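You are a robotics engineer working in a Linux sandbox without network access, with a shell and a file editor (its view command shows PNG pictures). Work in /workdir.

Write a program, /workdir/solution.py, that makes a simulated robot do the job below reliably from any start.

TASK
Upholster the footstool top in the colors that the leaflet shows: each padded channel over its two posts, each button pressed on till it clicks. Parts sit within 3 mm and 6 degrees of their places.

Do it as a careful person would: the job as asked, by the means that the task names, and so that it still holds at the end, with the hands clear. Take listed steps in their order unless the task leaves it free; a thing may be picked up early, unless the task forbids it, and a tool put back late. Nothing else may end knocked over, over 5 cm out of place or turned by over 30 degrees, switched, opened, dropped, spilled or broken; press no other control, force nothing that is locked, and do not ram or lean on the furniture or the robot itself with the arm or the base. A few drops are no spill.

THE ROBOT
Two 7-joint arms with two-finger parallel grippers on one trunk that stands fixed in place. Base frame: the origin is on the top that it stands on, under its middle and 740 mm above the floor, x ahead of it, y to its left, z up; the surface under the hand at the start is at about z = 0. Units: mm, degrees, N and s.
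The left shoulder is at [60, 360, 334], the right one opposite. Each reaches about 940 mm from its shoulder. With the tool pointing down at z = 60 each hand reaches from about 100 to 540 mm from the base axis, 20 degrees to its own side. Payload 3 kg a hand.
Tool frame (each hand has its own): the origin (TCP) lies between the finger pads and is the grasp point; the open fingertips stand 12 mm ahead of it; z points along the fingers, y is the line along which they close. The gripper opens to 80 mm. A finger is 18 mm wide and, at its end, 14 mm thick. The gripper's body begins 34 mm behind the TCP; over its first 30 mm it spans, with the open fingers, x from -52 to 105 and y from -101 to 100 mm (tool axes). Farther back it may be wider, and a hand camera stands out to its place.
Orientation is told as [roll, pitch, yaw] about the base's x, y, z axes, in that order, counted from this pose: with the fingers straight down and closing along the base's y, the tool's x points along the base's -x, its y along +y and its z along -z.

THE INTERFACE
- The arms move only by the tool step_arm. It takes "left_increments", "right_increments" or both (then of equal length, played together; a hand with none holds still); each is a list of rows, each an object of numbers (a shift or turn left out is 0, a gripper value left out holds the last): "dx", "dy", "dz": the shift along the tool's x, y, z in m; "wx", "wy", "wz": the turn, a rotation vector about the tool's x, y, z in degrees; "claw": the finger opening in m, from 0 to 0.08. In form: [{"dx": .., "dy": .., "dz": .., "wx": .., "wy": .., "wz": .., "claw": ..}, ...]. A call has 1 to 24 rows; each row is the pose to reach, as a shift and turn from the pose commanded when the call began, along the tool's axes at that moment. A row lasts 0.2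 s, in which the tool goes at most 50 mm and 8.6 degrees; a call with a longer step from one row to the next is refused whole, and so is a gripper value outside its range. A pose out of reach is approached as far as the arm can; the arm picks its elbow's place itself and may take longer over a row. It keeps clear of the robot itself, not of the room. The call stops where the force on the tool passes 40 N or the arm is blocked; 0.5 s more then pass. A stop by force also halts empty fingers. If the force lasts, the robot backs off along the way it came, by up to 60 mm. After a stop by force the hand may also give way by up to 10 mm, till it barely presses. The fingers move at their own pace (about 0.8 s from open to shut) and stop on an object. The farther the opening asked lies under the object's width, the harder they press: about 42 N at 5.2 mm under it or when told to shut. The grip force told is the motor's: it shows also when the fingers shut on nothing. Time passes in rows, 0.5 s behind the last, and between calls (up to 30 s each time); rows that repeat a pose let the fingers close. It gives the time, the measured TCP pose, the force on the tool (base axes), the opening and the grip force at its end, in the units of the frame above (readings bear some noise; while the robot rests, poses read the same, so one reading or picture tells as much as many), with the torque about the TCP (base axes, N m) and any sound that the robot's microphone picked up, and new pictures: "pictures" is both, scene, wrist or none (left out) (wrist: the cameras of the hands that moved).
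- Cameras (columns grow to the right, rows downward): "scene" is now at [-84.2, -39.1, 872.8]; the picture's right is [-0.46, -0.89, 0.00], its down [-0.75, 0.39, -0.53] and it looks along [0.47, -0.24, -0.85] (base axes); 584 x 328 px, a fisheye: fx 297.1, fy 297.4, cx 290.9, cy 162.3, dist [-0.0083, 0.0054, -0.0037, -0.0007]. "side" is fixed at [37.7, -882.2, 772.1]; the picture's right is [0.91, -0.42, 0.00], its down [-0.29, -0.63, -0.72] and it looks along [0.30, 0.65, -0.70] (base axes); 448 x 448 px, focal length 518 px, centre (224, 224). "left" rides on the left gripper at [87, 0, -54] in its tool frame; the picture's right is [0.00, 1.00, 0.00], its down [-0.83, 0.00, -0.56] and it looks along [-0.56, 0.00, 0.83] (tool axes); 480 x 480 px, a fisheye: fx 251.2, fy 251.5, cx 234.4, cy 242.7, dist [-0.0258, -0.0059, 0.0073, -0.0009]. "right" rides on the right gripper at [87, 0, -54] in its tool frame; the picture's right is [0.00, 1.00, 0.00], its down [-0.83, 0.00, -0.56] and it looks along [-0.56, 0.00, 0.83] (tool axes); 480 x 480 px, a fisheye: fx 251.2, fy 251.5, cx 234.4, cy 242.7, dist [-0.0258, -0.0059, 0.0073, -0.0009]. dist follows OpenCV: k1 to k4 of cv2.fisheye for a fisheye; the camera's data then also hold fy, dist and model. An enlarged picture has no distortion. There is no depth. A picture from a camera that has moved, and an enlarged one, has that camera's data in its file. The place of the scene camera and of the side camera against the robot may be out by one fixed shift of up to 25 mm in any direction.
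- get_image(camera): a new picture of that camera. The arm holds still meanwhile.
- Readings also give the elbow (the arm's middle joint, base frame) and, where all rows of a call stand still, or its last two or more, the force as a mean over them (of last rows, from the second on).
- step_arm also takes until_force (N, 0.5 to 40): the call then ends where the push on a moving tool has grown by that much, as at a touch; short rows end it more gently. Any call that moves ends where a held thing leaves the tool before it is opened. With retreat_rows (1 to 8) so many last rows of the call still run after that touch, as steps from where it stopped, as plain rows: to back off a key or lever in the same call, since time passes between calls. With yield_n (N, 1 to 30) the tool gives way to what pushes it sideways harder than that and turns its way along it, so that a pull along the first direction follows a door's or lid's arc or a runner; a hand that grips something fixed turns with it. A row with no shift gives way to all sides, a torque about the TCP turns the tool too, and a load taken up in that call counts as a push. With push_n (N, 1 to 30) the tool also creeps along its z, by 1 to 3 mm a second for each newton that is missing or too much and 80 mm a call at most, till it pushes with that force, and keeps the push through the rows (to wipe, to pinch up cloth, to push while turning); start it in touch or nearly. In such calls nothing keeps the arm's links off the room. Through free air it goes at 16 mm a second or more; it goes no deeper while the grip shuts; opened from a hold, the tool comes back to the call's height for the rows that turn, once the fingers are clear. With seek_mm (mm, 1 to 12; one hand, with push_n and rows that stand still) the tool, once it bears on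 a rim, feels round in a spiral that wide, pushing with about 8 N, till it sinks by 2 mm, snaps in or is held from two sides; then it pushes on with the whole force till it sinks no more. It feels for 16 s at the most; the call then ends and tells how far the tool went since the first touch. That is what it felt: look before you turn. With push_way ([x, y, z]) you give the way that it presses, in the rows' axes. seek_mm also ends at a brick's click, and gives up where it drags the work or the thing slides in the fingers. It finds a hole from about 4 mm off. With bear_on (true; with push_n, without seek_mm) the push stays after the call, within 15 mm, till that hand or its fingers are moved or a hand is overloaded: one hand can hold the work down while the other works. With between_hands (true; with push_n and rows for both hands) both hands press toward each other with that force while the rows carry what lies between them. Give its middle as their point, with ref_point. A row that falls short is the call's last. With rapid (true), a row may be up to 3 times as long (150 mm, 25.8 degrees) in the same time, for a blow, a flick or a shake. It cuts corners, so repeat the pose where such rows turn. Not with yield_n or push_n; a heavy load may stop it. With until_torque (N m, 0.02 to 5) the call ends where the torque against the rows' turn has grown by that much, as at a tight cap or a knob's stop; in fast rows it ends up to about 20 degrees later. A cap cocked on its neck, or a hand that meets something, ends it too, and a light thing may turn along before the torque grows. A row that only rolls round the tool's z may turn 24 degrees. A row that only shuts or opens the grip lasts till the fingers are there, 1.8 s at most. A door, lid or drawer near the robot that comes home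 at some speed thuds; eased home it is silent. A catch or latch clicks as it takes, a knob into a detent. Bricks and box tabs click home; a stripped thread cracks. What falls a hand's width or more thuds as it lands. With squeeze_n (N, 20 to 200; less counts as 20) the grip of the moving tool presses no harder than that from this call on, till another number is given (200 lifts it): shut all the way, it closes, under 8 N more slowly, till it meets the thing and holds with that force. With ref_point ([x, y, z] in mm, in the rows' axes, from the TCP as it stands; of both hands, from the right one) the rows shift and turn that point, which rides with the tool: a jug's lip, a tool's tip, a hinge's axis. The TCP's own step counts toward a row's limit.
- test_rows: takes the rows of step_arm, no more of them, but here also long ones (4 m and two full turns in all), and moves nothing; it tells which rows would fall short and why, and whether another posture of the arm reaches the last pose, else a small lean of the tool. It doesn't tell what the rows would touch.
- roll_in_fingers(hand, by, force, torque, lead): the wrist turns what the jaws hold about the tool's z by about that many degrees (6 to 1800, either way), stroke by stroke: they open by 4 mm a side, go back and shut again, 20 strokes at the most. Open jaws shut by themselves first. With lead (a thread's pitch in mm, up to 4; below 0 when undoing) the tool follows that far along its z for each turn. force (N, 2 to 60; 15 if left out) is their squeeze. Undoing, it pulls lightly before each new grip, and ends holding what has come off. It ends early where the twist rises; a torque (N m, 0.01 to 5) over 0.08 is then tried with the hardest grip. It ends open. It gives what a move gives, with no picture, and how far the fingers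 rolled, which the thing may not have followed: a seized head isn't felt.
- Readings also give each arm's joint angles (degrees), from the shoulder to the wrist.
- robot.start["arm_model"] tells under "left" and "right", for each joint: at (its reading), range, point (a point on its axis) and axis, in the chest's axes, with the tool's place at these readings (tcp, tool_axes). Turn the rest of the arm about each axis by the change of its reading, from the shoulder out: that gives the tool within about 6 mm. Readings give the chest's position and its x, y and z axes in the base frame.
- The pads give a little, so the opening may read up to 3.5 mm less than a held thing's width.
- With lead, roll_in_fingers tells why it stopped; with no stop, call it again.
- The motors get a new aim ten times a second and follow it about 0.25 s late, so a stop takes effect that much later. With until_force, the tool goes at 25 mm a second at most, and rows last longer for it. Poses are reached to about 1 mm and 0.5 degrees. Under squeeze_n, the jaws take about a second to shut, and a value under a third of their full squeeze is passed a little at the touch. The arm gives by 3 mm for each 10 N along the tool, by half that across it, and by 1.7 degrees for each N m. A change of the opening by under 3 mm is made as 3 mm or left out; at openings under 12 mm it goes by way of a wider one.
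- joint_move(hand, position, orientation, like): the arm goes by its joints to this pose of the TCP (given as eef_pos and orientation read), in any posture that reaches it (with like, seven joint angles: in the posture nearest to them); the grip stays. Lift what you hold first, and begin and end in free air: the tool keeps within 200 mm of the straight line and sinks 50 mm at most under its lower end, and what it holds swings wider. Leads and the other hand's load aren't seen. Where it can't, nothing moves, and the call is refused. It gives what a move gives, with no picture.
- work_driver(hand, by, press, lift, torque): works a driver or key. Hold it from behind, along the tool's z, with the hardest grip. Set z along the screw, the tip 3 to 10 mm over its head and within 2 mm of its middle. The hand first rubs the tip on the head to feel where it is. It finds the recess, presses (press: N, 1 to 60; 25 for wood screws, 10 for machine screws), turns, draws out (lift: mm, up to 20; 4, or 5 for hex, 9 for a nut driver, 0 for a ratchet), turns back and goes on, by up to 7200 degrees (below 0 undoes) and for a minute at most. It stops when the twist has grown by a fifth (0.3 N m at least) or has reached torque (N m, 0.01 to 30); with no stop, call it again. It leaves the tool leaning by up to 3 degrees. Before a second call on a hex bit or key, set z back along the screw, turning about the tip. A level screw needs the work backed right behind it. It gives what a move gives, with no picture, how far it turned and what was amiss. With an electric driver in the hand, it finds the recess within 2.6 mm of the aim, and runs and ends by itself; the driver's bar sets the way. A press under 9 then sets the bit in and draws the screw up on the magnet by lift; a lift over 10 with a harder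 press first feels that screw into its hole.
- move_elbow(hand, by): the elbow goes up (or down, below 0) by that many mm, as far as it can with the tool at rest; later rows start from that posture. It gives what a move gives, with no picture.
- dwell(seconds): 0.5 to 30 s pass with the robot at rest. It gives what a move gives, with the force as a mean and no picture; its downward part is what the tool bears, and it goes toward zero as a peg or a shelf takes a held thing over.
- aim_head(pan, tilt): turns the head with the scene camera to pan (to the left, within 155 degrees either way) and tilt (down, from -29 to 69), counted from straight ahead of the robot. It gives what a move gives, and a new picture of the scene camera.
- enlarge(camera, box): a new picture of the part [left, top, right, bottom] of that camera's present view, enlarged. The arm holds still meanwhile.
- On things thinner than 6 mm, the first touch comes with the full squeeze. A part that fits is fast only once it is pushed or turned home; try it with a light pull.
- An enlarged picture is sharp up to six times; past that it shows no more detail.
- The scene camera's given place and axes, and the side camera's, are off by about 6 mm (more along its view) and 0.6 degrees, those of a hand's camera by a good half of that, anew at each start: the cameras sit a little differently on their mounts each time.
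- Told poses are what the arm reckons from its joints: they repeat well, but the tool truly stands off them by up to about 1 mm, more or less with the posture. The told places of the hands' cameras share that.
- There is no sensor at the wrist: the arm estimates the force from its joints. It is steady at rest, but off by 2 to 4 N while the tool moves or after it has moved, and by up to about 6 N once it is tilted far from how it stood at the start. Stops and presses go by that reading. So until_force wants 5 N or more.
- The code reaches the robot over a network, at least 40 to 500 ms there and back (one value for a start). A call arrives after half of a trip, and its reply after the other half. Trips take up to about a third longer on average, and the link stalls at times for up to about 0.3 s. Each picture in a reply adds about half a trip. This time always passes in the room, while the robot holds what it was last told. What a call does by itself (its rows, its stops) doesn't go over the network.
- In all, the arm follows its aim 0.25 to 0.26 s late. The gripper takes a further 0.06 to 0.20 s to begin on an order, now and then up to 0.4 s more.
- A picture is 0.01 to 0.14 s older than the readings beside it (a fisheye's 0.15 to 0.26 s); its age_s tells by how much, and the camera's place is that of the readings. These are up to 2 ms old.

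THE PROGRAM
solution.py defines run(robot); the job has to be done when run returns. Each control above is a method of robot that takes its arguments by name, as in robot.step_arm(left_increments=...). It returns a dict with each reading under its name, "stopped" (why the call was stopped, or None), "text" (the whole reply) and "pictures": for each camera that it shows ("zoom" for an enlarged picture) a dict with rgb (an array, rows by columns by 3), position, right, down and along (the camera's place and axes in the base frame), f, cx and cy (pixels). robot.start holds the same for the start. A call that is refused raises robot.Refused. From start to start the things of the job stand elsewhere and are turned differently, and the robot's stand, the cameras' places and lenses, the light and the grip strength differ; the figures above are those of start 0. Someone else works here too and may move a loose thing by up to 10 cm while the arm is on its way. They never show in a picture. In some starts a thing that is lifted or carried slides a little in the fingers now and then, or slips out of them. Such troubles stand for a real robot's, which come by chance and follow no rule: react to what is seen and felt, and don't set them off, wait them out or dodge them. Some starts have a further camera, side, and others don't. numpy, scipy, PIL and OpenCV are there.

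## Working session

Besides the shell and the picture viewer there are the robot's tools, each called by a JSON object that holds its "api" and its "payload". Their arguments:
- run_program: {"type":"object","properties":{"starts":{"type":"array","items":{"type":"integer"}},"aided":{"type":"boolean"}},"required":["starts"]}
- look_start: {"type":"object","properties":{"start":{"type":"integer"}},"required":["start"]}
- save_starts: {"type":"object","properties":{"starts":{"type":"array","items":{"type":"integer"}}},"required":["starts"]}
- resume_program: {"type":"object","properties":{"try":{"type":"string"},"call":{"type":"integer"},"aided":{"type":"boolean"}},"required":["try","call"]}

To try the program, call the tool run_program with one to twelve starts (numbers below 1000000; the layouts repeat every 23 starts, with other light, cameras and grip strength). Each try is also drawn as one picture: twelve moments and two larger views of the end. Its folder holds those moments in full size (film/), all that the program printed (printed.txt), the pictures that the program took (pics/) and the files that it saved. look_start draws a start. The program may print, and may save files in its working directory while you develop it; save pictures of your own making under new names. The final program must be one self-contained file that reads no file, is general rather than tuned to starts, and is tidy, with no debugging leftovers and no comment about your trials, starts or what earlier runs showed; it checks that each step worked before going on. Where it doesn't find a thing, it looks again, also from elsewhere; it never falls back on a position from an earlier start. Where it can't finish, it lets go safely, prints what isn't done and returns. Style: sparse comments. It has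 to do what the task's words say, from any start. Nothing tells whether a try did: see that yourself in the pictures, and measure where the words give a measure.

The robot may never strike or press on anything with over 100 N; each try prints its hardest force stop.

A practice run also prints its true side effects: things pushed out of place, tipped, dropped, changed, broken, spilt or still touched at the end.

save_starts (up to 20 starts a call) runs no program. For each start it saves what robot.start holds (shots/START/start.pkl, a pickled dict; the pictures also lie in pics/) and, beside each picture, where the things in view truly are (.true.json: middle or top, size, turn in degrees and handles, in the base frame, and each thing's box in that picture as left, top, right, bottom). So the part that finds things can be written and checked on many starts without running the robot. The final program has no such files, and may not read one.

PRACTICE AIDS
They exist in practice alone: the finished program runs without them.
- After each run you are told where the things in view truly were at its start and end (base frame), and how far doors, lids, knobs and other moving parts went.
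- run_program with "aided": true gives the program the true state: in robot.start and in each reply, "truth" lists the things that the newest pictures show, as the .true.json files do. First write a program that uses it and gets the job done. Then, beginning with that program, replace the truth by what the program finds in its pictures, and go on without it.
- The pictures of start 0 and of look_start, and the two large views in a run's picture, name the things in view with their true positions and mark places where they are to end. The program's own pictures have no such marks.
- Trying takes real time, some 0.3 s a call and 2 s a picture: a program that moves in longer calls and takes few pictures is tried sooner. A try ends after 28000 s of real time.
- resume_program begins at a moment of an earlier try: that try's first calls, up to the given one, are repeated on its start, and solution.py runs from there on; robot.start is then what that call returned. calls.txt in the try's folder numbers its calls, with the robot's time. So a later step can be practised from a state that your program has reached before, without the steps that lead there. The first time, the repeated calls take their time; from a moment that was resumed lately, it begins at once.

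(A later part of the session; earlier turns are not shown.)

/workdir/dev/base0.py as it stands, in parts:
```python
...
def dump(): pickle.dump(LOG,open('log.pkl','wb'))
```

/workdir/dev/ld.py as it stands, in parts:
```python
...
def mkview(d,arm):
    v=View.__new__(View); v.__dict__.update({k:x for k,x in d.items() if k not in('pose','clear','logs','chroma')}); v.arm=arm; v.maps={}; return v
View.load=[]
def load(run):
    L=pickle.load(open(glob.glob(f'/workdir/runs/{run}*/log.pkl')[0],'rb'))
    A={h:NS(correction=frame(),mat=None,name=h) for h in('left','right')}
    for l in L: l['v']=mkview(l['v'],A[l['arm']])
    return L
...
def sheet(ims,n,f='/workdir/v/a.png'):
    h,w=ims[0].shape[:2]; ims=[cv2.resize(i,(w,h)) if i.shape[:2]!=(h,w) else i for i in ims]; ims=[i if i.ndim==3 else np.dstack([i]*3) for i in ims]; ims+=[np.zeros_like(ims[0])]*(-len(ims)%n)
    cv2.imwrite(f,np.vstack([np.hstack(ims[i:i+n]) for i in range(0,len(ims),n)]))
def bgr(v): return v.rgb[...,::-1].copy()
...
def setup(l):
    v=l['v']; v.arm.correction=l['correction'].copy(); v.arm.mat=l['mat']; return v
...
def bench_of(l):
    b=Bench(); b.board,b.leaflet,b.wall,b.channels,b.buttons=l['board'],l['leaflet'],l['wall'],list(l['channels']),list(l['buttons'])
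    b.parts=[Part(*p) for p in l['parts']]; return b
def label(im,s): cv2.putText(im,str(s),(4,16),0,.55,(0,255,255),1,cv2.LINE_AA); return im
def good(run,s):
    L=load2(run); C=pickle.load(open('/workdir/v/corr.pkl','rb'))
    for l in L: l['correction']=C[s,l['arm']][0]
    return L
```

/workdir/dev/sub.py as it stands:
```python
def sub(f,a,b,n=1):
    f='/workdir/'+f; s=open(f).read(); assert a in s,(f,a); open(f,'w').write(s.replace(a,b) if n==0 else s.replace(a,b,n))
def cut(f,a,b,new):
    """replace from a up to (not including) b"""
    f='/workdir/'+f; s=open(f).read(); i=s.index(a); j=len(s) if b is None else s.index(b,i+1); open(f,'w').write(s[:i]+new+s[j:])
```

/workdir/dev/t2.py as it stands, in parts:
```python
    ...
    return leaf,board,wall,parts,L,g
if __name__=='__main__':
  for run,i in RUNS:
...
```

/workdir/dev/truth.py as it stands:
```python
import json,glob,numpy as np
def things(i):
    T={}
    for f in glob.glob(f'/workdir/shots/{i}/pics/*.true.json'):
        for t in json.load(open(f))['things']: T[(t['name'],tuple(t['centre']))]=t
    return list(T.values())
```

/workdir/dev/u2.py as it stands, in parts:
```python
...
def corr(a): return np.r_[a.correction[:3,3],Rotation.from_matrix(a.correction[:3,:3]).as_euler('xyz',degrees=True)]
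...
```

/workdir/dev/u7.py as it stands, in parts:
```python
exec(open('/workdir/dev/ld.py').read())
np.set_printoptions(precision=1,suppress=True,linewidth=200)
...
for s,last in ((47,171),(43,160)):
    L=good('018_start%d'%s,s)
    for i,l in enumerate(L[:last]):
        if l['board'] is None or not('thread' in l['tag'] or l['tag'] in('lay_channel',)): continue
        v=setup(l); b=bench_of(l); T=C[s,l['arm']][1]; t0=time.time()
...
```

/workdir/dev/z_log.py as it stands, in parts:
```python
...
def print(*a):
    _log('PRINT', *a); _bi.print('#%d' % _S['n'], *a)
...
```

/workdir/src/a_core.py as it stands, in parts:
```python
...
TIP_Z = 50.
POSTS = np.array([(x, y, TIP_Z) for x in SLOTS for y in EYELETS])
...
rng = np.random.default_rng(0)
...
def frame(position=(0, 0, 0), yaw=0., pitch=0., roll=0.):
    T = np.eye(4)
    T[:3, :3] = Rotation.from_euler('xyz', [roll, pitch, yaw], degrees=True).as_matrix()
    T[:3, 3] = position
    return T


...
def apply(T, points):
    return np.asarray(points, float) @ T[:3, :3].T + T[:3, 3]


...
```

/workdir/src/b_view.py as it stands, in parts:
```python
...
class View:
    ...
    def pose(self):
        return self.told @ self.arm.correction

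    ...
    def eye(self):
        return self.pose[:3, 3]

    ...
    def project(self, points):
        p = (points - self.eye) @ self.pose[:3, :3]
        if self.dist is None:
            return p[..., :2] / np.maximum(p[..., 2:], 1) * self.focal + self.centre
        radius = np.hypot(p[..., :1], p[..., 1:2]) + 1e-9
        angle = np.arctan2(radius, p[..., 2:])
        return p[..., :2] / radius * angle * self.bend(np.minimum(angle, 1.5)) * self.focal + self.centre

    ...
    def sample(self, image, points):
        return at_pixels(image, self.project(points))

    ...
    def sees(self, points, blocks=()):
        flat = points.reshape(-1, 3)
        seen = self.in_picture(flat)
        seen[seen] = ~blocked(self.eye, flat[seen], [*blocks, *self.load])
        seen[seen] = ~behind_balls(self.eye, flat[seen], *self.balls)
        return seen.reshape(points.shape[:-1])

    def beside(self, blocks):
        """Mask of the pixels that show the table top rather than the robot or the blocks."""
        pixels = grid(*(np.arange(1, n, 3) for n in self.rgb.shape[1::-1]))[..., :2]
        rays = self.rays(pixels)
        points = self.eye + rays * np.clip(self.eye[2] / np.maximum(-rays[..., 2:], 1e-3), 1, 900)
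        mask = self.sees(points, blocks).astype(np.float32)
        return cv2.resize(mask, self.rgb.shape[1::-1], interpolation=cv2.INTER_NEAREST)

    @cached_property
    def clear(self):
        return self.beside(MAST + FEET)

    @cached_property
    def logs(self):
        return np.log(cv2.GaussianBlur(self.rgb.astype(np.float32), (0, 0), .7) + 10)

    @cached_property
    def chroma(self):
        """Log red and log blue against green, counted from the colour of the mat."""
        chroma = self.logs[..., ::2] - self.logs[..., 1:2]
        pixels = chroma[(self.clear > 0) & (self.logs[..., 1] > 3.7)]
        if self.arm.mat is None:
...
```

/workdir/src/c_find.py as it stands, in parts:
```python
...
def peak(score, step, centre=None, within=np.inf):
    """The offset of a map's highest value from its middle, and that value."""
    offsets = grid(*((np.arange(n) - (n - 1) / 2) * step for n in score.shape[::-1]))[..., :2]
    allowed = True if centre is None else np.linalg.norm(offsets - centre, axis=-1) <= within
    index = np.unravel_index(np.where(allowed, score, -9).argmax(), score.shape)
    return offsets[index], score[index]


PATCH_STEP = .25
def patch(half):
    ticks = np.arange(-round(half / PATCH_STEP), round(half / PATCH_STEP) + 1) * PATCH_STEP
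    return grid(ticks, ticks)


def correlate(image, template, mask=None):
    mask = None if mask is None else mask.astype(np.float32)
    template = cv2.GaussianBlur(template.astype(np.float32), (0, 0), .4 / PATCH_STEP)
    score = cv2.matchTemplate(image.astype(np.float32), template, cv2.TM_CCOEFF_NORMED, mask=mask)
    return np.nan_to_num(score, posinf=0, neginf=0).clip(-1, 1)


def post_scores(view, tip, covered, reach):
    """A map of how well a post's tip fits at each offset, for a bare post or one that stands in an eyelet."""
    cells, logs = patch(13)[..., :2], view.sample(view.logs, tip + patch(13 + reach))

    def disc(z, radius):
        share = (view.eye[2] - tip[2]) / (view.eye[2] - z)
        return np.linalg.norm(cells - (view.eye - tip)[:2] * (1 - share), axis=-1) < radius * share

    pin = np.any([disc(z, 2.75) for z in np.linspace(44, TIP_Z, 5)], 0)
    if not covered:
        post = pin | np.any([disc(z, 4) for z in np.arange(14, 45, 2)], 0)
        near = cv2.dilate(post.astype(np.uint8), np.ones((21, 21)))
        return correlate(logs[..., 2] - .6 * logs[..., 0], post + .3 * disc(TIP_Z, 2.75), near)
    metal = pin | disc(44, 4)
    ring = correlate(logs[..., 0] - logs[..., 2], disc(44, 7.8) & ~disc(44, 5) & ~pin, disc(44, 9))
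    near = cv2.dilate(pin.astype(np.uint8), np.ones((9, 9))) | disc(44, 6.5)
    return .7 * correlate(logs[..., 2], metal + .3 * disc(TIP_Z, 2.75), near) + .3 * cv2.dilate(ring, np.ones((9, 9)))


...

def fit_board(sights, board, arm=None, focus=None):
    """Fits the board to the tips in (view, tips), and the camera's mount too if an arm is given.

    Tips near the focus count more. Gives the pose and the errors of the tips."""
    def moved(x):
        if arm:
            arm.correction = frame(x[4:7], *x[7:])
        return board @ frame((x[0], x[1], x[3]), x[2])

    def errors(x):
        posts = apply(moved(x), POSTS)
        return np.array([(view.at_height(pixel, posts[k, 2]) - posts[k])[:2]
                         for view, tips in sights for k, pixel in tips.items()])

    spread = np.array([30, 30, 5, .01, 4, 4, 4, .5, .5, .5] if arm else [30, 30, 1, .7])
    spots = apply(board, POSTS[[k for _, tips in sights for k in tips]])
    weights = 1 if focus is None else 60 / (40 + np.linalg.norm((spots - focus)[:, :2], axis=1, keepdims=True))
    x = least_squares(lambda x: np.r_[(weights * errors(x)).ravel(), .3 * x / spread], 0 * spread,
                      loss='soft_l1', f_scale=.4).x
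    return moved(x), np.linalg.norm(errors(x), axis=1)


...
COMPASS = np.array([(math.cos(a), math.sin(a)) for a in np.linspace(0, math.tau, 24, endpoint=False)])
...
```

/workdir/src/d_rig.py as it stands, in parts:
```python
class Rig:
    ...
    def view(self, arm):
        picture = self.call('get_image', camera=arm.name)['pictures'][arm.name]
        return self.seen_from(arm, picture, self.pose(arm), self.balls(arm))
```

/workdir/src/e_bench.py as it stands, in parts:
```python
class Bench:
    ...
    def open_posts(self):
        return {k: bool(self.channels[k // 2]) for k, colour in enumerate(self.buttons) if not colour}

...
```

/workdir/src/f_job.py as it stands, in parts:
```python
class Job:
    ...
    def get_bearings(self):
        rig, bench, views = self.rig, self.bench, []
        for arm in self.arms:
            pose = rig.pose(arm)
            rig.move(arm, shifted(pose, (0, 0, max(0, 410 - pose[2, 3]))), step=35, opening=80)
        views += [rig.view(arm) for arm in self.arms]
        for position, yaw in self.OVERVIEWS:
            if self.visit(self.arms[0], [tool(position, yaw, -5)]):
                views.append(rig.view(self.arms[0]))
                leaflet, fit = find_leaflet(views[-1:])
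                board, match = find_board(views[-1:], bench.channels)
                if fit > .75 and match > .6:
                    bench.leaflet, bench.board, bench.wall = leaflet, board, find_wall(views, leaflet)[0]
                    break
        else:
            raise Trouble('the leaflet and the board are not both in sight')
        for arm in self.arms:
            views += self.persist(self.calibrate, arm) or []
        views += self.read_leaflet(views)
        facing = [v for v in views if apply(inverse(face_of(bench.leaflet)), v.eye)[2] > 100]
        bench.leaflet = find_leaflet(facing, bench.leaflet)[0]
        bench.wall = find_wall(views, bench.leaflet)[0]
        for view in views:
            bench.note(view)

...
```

View /workdir/v/a.png

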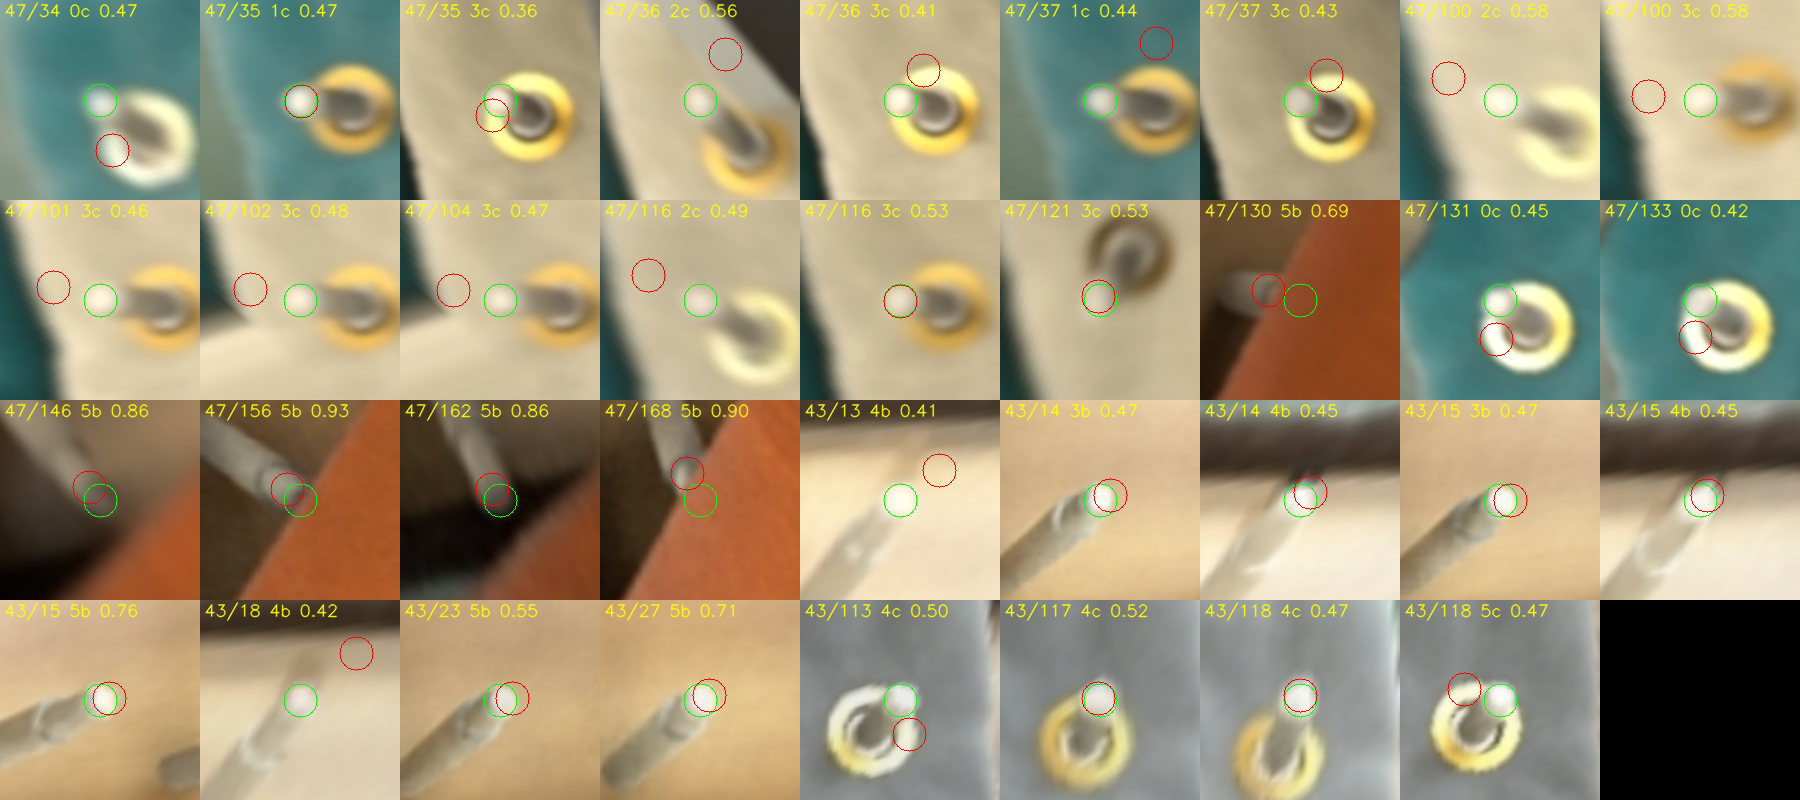

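```bash
cd /workdir; export OMP_NUM_THREADS=1 OPENBLAS_NUM_THREADS=1
python3 - <<'EOF'
import sys; sys.path.insert(0,'dev')
from sub import *
cut('src/c_find.py','def post_scores(','def fit_board(','''def explained(image, regions, window):
    """For each offset, the share of the contrast in the window that regions of even colour account for."""
    ramps = np.indices(window.shape)
    regions = [cv2.GaussianBlur(region.astype(np.float32), (0, 0), .45 / PATCH_STEP) for region in regions]
    columns = np.array([window, *ramps, *(r for r in regions if r[window].sum() > 10)], np.float32)[:, window]
    basis = np.zeros((len(columns), *window.shape), np.float32)
    basis[:, window] = np.linalg.qr(columns.T)[0].T
    image = image - image.mean((0, 1))
    energy = [sum(cv2.matchTemplate(plane, b, cv2.TM_CCORR) ** 2 for plane in cv2.split(image)) for b in basis]
    total = cv2.matchTemplate((image ** 2).sum(-1), window.astype(np.float32), cv2.TM_CCORR)
    return sum(energy[3:]) / (total - sum(energy[:3]) + 2e-4 * window.sum())


def find_tip(view, tip, covered, reach):
    """The offset of a post's tip from where it is expected, bare or in an eyelet; and how well it fits."""
    cells = patch(17)[..., :2]

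    def disc(z, radius):
        share = (view.eye[2] - tip[2]) / (view.eye[2] - z)
        return np.linalg.norm(cells - (view.eye - tip)[:2] * (1 - share), axis=-1) < radius * share

    def post(low, high, radius):
        return np.any([disc(z, radius) for z in np.arange(low, high + 1, 1.5)], 0)

    def image(centre, half):
        tones = view.sample(view.tones, tip + (*centre, 0) + patch(17 + half))
        return tones + 1.5 * (tones - tones.mean(-1, keepdims=True))

    end, pin = disc(TIP_Z, 2.75), post(44, TIP_Z, 2.75)
    if covered:
        regions, window = [end, pin, disc(44, 4.8) & ~pin, disc(44, 7.8) & ~pin], disc(44, 10.5) | post(44, TIP_Z, 5)
    else:
        regions, window = [end, pin, post(32, 44, 4) & ~pin, post(14, 44, 4) & ~pin], post(35, 50, 6.5)
    rough, score = peak(explained(image((0, 0), reach), regions, window), PATCH_STEP)
    fine = peak(explained(image(rough, 1.5), regions, post(47, TIP_Z, 5)), PATCH_STEP)[0]
    return rough + fine, score


def find_tips(view, board, covered, reach=9.):
    """Pixels of the tips that should show, by post number; covered tells of each open post if a channel is on it."""
    tips = {}
    for k, state in covered.items():
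        tip = apply(board, POSTS[k])
        steep = np.linalg.norm((tip - view.eye)[:2]) < 1.6 * (view.eye[2] - tip[2])
        if steep and view.sees(tip + 7 * np.c_[COMPASS[::3], np.zeros(8)]).all():
            offset, score = find_tip(view, tip, state, reach)
            tips[k] = view.project(tip + (*offset, 0)) if score > .55 else None
    return tips


''')
sub('src/b_view.py','''    @cached_property
    def chroma(self):''','''    @cached_property
    def tones(self):
        return np.sqrt(cv2.GaussianBlur(self.rgb.astype(np.float32), (0, 0), .5) / 255)

    @cached_property
    def chroma(self):''')
sub('dev/ld.py',"'logs','chroma')","'logs','chroma','tones')")
EOF
cat > dev/u8.py <<'EOF'
exec(open('/workdir/dev/ld.py').read())
C=pickle.load(open('v/corr.pkl','rb')); ims=[]; seen=set(); D=[]; N=[]
try: CASES=pickle.load(open('v/tipcases.pkl','rb'))
except Exception:
  CASES=[]
  for s,last in ((47,125),(47,171),(43,153)):
    L=good('018_start%d'%s,s)
    for i,l in enumerate(L[:last]):
        if l['board'] is None or not('thread' in l['tag'] or l['tag'] in('lay_channel','calibrate')): continue
        v=setup(l); b=bench_of(l); T=C[s,l['arm']][1]; v.arm=NS(correction=l['correction'],mat=l['mat'])
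        if s==43:
            if 40<i<112: continue
            if i>=112: T=T@frame((-1 if i>114 else 0,-2.2,0),-.8)
        for k,cov in b.open_posts().items():
            if s==43 and i>=112 and k>5 or s==47 and i>125 and k>3: continue
            tip=apply(T,POSTS[k]); key=(s,k,cov,tuple((v.eye/8).round()))
            if v.sees(tip+7*np.c_[COMPASS[::3],np.zeros(8)]).all() and np.linalg.norm((tip-v.eye)[:2])<1.6*(v.eye[2]-tip[2]) and key not in seen:
                seen.add(key); CASES.append((s,i,k,cov,tip,{k:x for k,x in v.__dict__.items() if k not in('arm','maps','tones')},l['correction']))
  pickle.dump(CASES,open('v/tipcases.pkl','wb'))
t0=time.time()
for s,i,k,cov,tip,d,c in CASES:
    v=mkview(d,NS(correction=c,mat=None)); o,sc=find_tip(v,tip,cov,9); u=(tip-v.eye)[:2]; t=np.linalg.norm(u)/(v.eye[2]-50); u/=np.linalg.norm(u)
    D.append((cov,sc,o@u,o[0]*u[1]-o[1]*u[0],t))
    a=rng.uniform(0,7); N.append((cov,find_tip(v,tip+26*np.array([np.cos(a),np.sin(a),0]),cov,9)[1]))
    if sc<.55 or np.linalg.norm(o)>1.3:
        im=cv2.resize(v.sample(bgr(v),tip+patch(16)),(200,200)); cv2.circle(im,(100,100),17,(0,255,0),1); cv2.circle(im,(100+o*200/32).astype(int),17,(0,0,255),1)
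        ims.append(label(im,'%d/%d %d%s %.2f'%(s,i,k,'c' if cov else 'b',sc)))
D,N=np.array(D),np.array(N); print(len(D),len(ims),(time.time()-t0)/len(D)/2)
for c in(0,1):
    E=D[D[:,0]==c]; print(c,len(E),'score',np.percentile(E[:,1],[0,2,10,50]).round(2),'null',np.percentile(N[N[:,0]==c,1],[50,75,90,100]).round(2))
    for t in np.arange(0,1.6,.4): m=(E[:,4]>t)&(E[:,4]<=t+.4); print('   ',round(t,1),m.sum(),np.median(E[m,2]).round(2),E[m,2].std().round(2),E[m,3].std().round(2))
if ims: sheet(ims[:45],9)
EOF
python3 dev/u8.py
```

```text
150 23 0.07093543926874797
0 43 score [0.52 0.54 0.61 0.71] null [0.36 0.49 0.56 0.69]
    0.0 0 nan nan nan
    0.4 8 0.02 0.18 0.27
    0.8 16 -0.07 1.65 0.25
    1.2 19 -0.13 5.42 0.41
1 107 score [0.6  0.69 0.79 0.84] null [0.36 0.41 0.53 0.72]
    0.0 14 -0.61 0.42 0.32
    0.4 37 -0.5 0.75 0.34
    0.8 38 -0.49 0.46 0.3
    1.2 18 -0.52 0.48 0.35
numpy/_core/fromnumeric.py:3860: RuntimeWarning: Mean of empty slice.
  return _methods._mean(a, axis=axis, dtype=dtype,
numpy/_core/_methods.py:144: RuntimeWarning: invalid value encountered in scalar divide
  ret = ret.dtype.type(ret / rcount)
numpy/_core/_methods.py:222: RuntimeWarning: Degrees of freedom <= 0 for slice
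  ret = _var(a, axis=axis, dtype=dtype, out=out, ddof=ddof,
numpy/_core/_methods.py:180: RuntimeWarning: invalid value encountered in divide
  arrmean = um.true_divide(arrmean, div, out=arrmean,
numpy/_core/_methods.py:214: RuntimeWarning: invalid value encountered in scalar divide
  ret = ret.dtype.type(ret / rcount)
```

View /workdir/v/a.png

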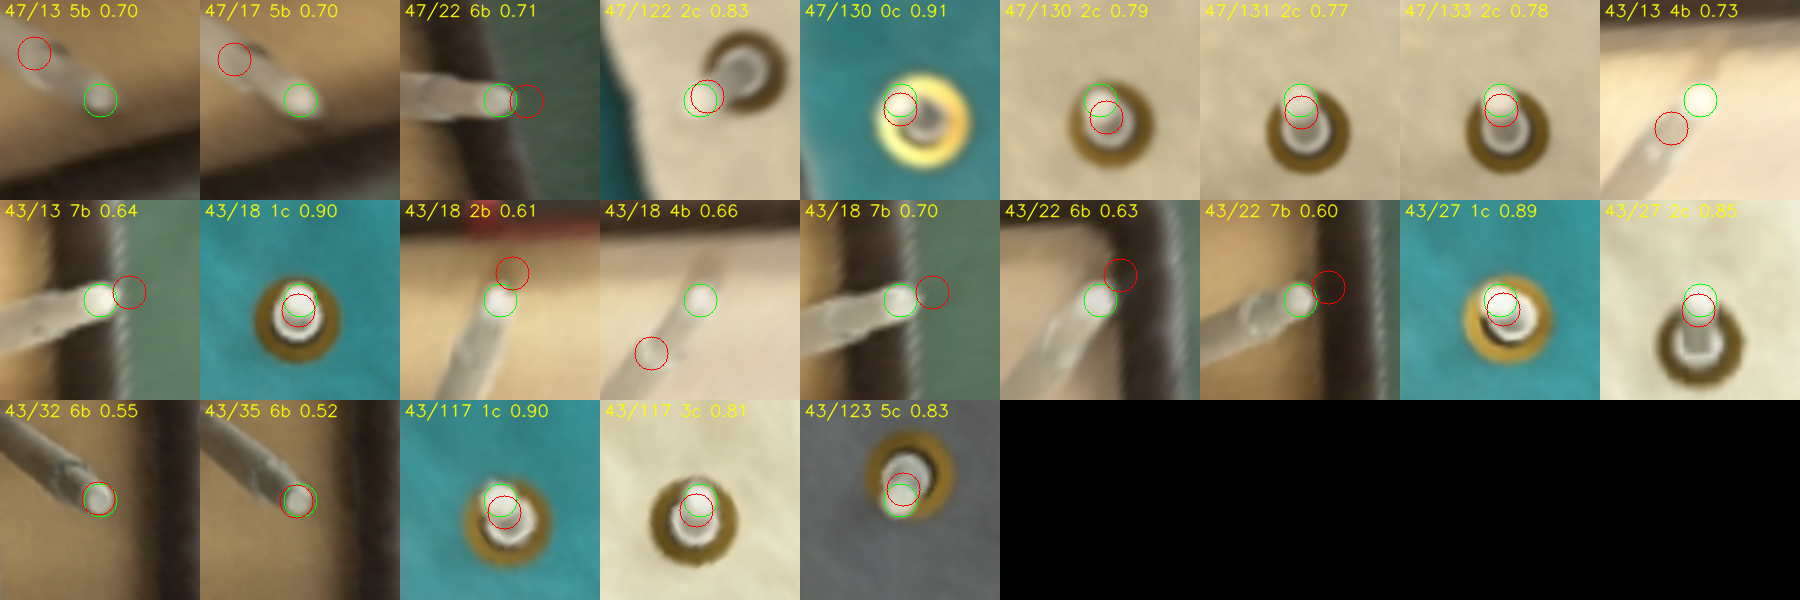

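```bash
cd /workdir; export OMP_NUM_THREADS=1 OPENBLAS_NUM_THREADS=1
cat > dev/u9.py <<'EOF'
exec(open('/workdir/dev/ld.py').read())
CASES=pickle.load(open('v/tipcases.pkl','rb'))
V=[(mkview(d,NS(correction=c,mat=None)),cov,tip) for s,i,k,cov,tip,d,c in CASES]
def ft(view, tip, covered, reach, zr=44, zs=44, rt=2.75, fine=0, win=5, rh=4.8,ro=7.8,mix=0,sh=0):
    cells = patch(17)[..., :2]
    def disc(z, radius):
        share = (view.eye[2] - tip[2]) / (view.eye[2] - z)
        return np.linalg.norm(cells - (view.eye - tip)[:2] * (1 - share), axis=-1) < radius * share
    def post(low, high, radius): return np.any([disc(z, radius) for z in np.linspace(low, high, int((high-low)/1.5)+2)], 0)
    def image(centre, half):
        tones = view.sample(view.tones, tip + (*centre, 0) + patch(17 + half))
        return tones + 1.5 * (tones - tones.mean(-1, keepdims=True))
    end, pin = disc(TIP_Z, rt), post(zs, TIP_Z, rt)
    if covered:
        regions, window = [end, pin, disc(zr, rh) & ~pin, disc(zr, ro) & ~pin]+[disc(zs,3.9)&~pin]*sh, disc(zr, 10.5) | post(44, TIP_Z, 5)
        sc=explained(image((0, 0), reach), regions, window)
    else:
        regions, window = [end, pin, post(32, 44, 4) & ~pin, post(14, 44, 4) & ~pin], post(35, 50, 6.5)
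        logs=view.sample(view.logs, tip + patch(17 + reach)); body=pin|post(30,44,4)
        sc=correlate(logs[..., 2] - .6 * logs[..., 0], (pin|post(14,44,4)) + .3 * end, window)
        if mix: sc=(1-mix)*sc+mix*explained(image((0, 0), reach), regions, window)
    rough, score = peak(sc, PATCH_STEP)
    if fine: rough=rough+peak(explained(image(rough, fine), regions, post(47, TIP_Z, win)), PATCH_STEP)[0]
    return rough, score
def ev(c,**k):
    D=[]
    for v,cov,tip in V:
        if cov==c:
            o,sc=ft(v,tip,cov,6,**k); u=(tip-v.eye)[:2]; t=np.linalg.norm(u)/(v.eye[2]-50); u/=np.linalg.norm(u); D.append((sc,o@u,o[0]*u[1]-o[1]*u[0],t))
    D=np.array(D); print(c,k,'score',np.percentile(D[:,0],[0,10,50]).round(2),'rad',np.percentile(D[:,1],[0,5,50,95,100]).round(2),'slope',np.polyfit(D[:,3],D[:,1],1).round(2),'tan',D[:,2].std().round(2))
if __name__=='__main__':
  for k in [{},dict(zr=43),dict(zr=43,zs=43),dict(zr=42,zs=43),dict(zr=43,zs=43,sh=1),dict(zr=43,zs=43,rt=3),dict(zr=43,zs=43,sh=1,fine=1),dict(zr=43,zs=43,sh=1,fine=1,rt=3),dict(zr=43,zs=43,sh=1,fine=1,rt=2.5)]: ev(1,**k)
  for k in [{},dict(mix=.3),dict(mix=.5),dict(fine=1.5),dict(fine=1.5,win=4),dict(fine=1,win=4,rt=3)]: ev(0,**k)
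EOF
python3 dev/u9.py
```

```text
1 {} score [0.6  0.79 0.84] rad [-2.4  -1.24 -0.25  0.51  0.83] slope [-0.77  0.33] tan 0.36
1 {'zr': 43} score [0.61 0.8  0.84] rad [-1.5  -0.51  0.38  1.1   1.34] slope [-0.06  0.36] tan 0.36
1 {'zr': 43, 'zs': 43} score [0.61 0.8  0.85] rad [-1.16 -0.51  0.36  1.09  1.25] slope [-0.04  0.33] tan 0.36
1 {'zr': 42, 'zs': 43} score [0.6  0.76 0.84] rad [-0.38 -0.23  0.96  2.    2.26] slope [0.73 0.38] tan 0.37
1 {'zr': 43, 'zs': 43, 'sh': 1} score [0.64 0.83 0.88] rad [-1.16 -0.5   0.25  1.04  1.18] slope [0.02 0.24] tan 0.35
1 {'zr': 43, 'zs': 43, 'rt': 3} score [0.6  0.81 0.85] rad [-1.16 -0.55  0.31  1.06  1.18] slope [-0.    0.28] tan 0.37
1 {'zr': 43, 'zs': 43, 'sh': 1, 'fine': 1} score [0.64 0.83 0.88] rad [-1.22 -0.75 -0.05  0.55  0.87] slope [-0.18  0.06] tan 0.33
1 {'zr': 43, 'zs': 43, 'sh': 1, 'fine': 1, 'rt': 3} score [0.62 0.82 0.88] rad [-1.22 -0.75 -0.09  0.54  0.75] slope [-0.03 -0.07] tan 0.33
1 {'zr': 43, 'zs': 43, 'sh': 1, 'fine': 1, 'rt': 2.5} score [0.64 0.82 0.87] rad [-1.16 -0.75 -0.03  0.72  1.18] slope [-0.22  0.14] tan 0.32
0 {} score [0.38 0.57 0.82] rad [-0.82 -0.38  0.25  1.6   7.48] slope [-0.59  1.23] tan 1.26
0 {'mix': 0.3} score [0.36 0.57 0.78] rad [-0.82 -0.5   0.09  1.12  7.48] slope [ 0.49 -0.09] tan 0.46
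0 {'mix': 0.5} score [0.35 0.57 0.77] rad [-0.82 -0.54  0.05  0.82  6.3 ] slope [ 0.49 -0.22] tan 0.38
0 {'fine': 1.5} score [0.38 0.57 0.82] rad [-1.01 -0.74  0.    0.49  6.14] slope [ 0.19 -0.13] tan 1.06
0 {'fine': 1.5, 'win': 4} score [0.38 0.57 0.82] rad [-1.01 -0.78 -0.13  0.46  9.09] slope [ 0.19 -0.12] tan 1.03
0 {'fine': 1, 'win': 4, 'rt': 3} score [0.37 0.58 0.82] rad [-1.01 -0.78 -0.19  0.68  8.7 ] slope [ 0.24 -0.19] tan 1.06
```

```bash
cd /workdir; grep -n -B3 -A2 ' ! ' runs/018_start4[37]/trace.txt | grep -B3 -A2 ' ! ' | grep -v "changed by as" | grep -B3 -A2 ' ! ' | grep -B3 -A2 -v -e "None snap" -e "view" -e check_ -e release -e press -e '^--' -e PRINT -e pick -e fit_button| cut -c1-220 | head -40; grep -n ' ! ' runs/018_start4[37]/trace.txt | grep -v "changed by as" | cut -c1-200
```

```text
runs/018_start43/trace.txt-476- 628  855.3   check_load -> Trueorange button(0.2 0.2 14.7 y90.0 t0.0)1.00
runs/018_start43/trace.txt-477- 628  855.3   check_board -> True(272.5 -28.4 -1.0 y-3.0 t0.0)
runs/018_start43/trace.txt-479- 631  859.6   release -> orange button(245.2 13.8 43.8 y141.0 t0.3)1.00
runs/018_start43/trace.txt:480: 635  864.3      ! step_arm stopped in row 6 (right hand): the force on the tool passed its limit  snap [247.0, 14.8, 69.2] [-0.0, 0.0, 1.0]
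runs/018_start43/trace.txt-481- 635  864.3  press -> 7 57.15
runs/018_start43/trace.txt-482- 636  865.7 fit_button 4
--
runs/018_start43/trace.txt-486- 641  870.4   sight -> teal button(448.7 -98.1 0.0 y73.1 t0.0)2.50
runs/018_start43/trace.txt-487- 643  872.8    view 144 (450.7 -97.1 53.2 y139.2 t1.2)
runs/018_start43/trace.txt-488- 643  872.8   sight -> teal button(448.9 -98.2 0.0 y73.1 t0.0)2.50
runs/018_start43/trace.txt:489: 644  873.9      ! step_arm stopped in row 2 (right hand): the force on the tool passed its limit  None [451.1, -97.3, 52.1] [-2.0, 0.0, -1.0]
runs/018_start43/trace.txt-490- 644  873.9 PRINT the hand does not get down to the teal button
runs/018_start43/trace.txt-491- 645  875.4 fit_button 4
--
runs/018_start47/trace.txt-409- 609  976.2 set_down left
runs/018_start47/trace.txt-410- 609  976.2  enter left way0.8(239.7 -237.2 14.2 y96.0 t0.0)[35.4, 35.4, 50.0][69.0, 30.0, -0.0, 116.0, 0.0, 34.0, -195.0]
runs/018_start47/trace.txt-411- 613  981.1  view 138 (274.6 -201.3 89.1 y96.2 t0.2)
runs/018_start47/trace.txt:412: 615  985.2     ! step_arm stopped in row 6 (left hand): the force on the tool passed its limit a None [240.0, -237.4, 15.8] [-1.0, 1.0, 3.0]
runs/018_start47/trace.txt-413- 616  986.2  release -> cream button(240.3 -240.2 1.6 y5.8 t0.1)1.00
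runs/018_start47/trace.txt-414- 617  988.3 fit_button 0
--
runs/018_start47/trace.txt-515- 738 1147.4   check_board -> True(332.0 -106.3 -0.3 y-16.9 t0.0)
runs/018_start47/trace.txt-517- 741 1151.8   release -> orange button(292.4 -136.0 46.5 y12.8 t0.1)1.00
runs/018_start47/trace.txt-519- 745 1156.7  press -> 7 58.18
runs/018_start47/trace.txt:520: 748 1160.4      ! step_arm stopped in row 7 (right hand): the force on the tool passed its limit  snap [293.5, -138.0, 69.0] [1.0, 1.0, -0.0]
runs/018_start47/trace.txt-521- 748 1160.4  press -> 12 56.98
runs/018_start47/trace.txt-522- 749 1161.8 fit_button 3
runs/018_start43/trace.txt:480: 635  864.3      ! step_arm stopped in row 6 (right hand): the force on the tool passed its limit  snap [247.0, 14.8, 69.2] [-0.0, 0.0, 1.0]
runs/018_start43/trace.txt:489: 644  873.9      ! step_arm stopped in row 2 (right hand): the force on the tool passed its limit  None [451.1, -97.3, 52.1] [-2.0, 0.0, -1.0]
runs/018_start47/trace.txt:412: 615  985.2     ! step_arm stopped in row 6 (left hand): the force on the tool passed its limit a None [240.0, -237.4, 15.8] [-1.0, 1.0, 3.0]
runs/018_start47/trace.txt:520: 748 1160.4      ! step_arm stopped in row 7 (right hand): the force on the tool passed its limit  snap [293.5, -138.0, 69.0] [1.0, 1.0, -0.0]
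```

```bash
cd /workdir; grep -n -A22 "fit_button 0" runs/018_start43/trace.txt | sed -n 1,60p | cut -c1-170; grep -n -B12 -A12 "does not get down" runs/018_start43/trace.txt | cut -c1-190
```

```text
333: 451  638.3 fit_button 0
334- 451  638.3  pick left cream button(543.0 259.7 0.0 y75.4 t0.0)1.64 grip0/0/0 way1.2(543.0 259.7 14.7 y-32.6 t0.0)[0.0, 0.0, 50.0][12.0, 17.0, 0.0, 139.0, -0.0, 24.0,
335- 452  641.2   enter left way1.2(543.0 259.7 14.7 y-32.6 t0.0)[0.0, 0.0, 50.0][12.0, 17.0, 0.0, 139.0, -0.0, 24.0, -21.0]
336- 460  652.7    view 107 (543.3 259.7 90.0 y-32.4 t0.1)
337- 460  652.7   sight -> cream button(543.6 260.3 0.0 y75.4 t0.0)2.50
338- 462  654.9    view 108 (543.2 260.1 39.4 y-32.9 t0.1)
339- 462  654.9 PRINT the cream button is not where it was
340: 463  656.6 fit_button 0
341- 463  656.6  pick left cream button(624.0 314.4 0.0 y83.9 t0.0)1.22 grip0/0/0 way0.0(624.0 314.4 14.7 y-48.1 t0.0)[0.0, 0.0, 50.0][5.0, 25.0, 0.0, 124.0, -0.0, 31.0, 
342- 463  656.6   enter left way0.0(624.0 314.4 14.7 y-48.1 t0.0)[0.0, 0.0, 50.0][5.0, 25.0, 0.0, 124.0, -0.0, 31.0, -44.0]
343- 467  659.1    view 109 (624.0 314.2 89.5 y-48.0 t0.1)
344- 467  659.1   sight -> cream button(622.9 313.8 0.0 y83.9 t0.0)2.50
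345- 469  661.3    view 110 (622.7 314.1 39.6 y-48.0 t0.1)
346- 469  661.3   sight -> cream button(622.8 313.9 0.0 y83.9 t0.0)2.50
347- 472  664.9   view 111 (622.7 314.0 14.9 y-48.5 t0.4)
348- 472  664.9   check_load -> Truecream button(-0.3 0.2 14.9 y90.0 t0.0)1.00
349- 473  666.8  thread left (-84.0 -41.7 43.0 y-0.0 t0.0)
350- 473  666.8   enter left way0.1(245.0 -67.9 57.8 y-110.8 t0.0)[0.0, 0.0, 50.0][67.0, 7.0, 0.0, 144.0, -0.0, 29.0, -44.0]
351- 478  671.8   view 112 (244.8 -67.8 132.6 y-110.7 t0.0)
352- 478  671.8   check_load -> Truecream button(-0.3 0.2 14.9 y90.0 t0.0)1.00
353- 478  671.8   check_board -> True(273.0 -29.5 -0.8 y-2.8 t0.0)
354- 480  674.5   view 113 (186.9 -66.8 88.1 y-110.7 t0.0)
355- 480  674.5   check_load -> Truecream button(-0.1 0.2 14.9 y90.0 t0.0)1.00
356- 480  674.5   check_board -> True(272.9 -29.3 -1.2 y-2.7 t0.0)
357- 482  677.7      ! step_arm stopped in row 6 (left hand): the force on the tool changed by as much snap [186.5, -67.2, 60.0] [-3.0, -0.0, -6.0]
358- 483  679.1   release -> cream button(186.7 -67.3 45.1 y159.3 t0.1)1.00
359- 487  683.7      ! step_arm stopped in row 6 (left hand): the force on the tool changed by as much None [187.0, -67.7, 69.1] [-3.0, 0.0, -0.0]
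360- 487  683.7  press -> 7 57.10
361- 488  685.1 fit_button 1
362- 488  685.1  pick left cream button(361.6 119.4 0.0 y17.6 t0.0)0.85 grip0/0/0 way0.1(361.6 119.4 14.7 y-90.4 t0.0)[0.0, 0.0, 50.0][39.0, 5.0, -0.0, 158.0, -0.0, 16.0,
478- 630  858.6      ! step_arm stopped in row 6 (right hand): the force on the tool changed by as muc None [244.9, 13.9, 58.5] [-3.0, -0.0, 0.0]
479- 631  859.6   release -> orange button(245.2 13.8 43.8 y141.0 t0.3)1.00
480- 635  864.3      ! step_arm stopped in row 6 (right hand): the force on the tool passed its limit  snap [247.0, 14.8, 69.2] [-0.0, 0.0, 1.0]
481- 635  864.3  press -> 7 57.15
482- 636  865.7 fit_button 4
483- 636  865.7  pick right teal button(446.0 -97.9 0.0 y73.1 t0.0)1.24 grip0/0/0 way0.2(446.0 -97.9 14.7 y139.1 t0.0)[0.0, 0.0, 50.0][34.0, 14.0, -0.0, 144.0, -0.0, 22.0, -105.0]
484- 637  867.1   enter right way0.2(446.0 -97.9 14.7 y139.1 t0.0)[0.0, 0.0, 50.0][34.0, 14.0, -0.0, 144.0, -0.0, 22.0, -105.0]
485- 641  870.4    view 143 (445.7 -97.9 90.1 y139.2 t0.1)
486- 641  870.4   sight -> teal button(448.7 -98.1 0.0 y73.1 t0.0)2.50
487- 643  872.8    view 144 (450.7 -97.1 53.2 y139.2 t1.2)
488- 643  872.8   sight -> teal button(448.9 -98.2 0.0 y73.1 t0.0)2.50
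489- 644  873.9      ! step_arm stopped in row 2 (right hand): the force on the tool passed its limit  None [451.1, -97.3, 52.1] [-2.0, 0.0, -1.0]
490: 644  873.9 PRINT the hand does not get down to the teal button
491- 645  875.4 fit_button 4
492- 645  875.4  pick right teal button(448.9 -98.2 0.0 y73.1 t0.0)2.50 grip0/0/0 way0.7(448.9 -98.2 14.7 y19.1 t0.0)[0.0, 0.0, 50.0][34.0, 14.0, -0.0, 143.0, -0.0, 22.0, 15.0]
493- 645  875.4   enter right way0.7(448.9 -98.2 14.7 y19.1 t0.0)[0.0, 0.0, 50.0][34.0, 14.0, -0.0, 143.0, -0.0, 22.0, 15.0]
494- 649  880.4    view 145 (449.0 -98.2 89.3 y19.1 t0.2)
495- 649  880.4   sight -> teal button(452.5 -98.2 0.0 y73.1 t0.0)2.50
496- 651  882.6    view 146 (454.0 -98.1 43.8 y19.1 t0.7)
497- 651  882.6 PRINT the teal button is not where it was
498- 652  884.2 fit_button 4
499- 652  884.2  pick right teal button(433.8 -246.2 0.0 y2.8 t0.0)1.32 grip0/0/0 way0.0(433.8 -246.2 14.7 y2.8 t0.0)[0.0, 0.0, 50.0][17.0, 6.0, -0.0, 158.0, -0.0, 17.0, 14.0]
500- 652  884.2   enter right way0.0(433.8 -246.2 14.7 y2.8 t0.0)[0.0, 0.0, 50.0][17.0, 6.0, -0.0, 158.0, -0.0, 17.0, 14.0]
501- 656  887.0    view 147 (433.8 -246.0 89.5 y2.9 t0.2)
502- 656  887.0   sight -> teal button(435.0 -246.2 0.0 y2.8 t0.0)2.50
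```

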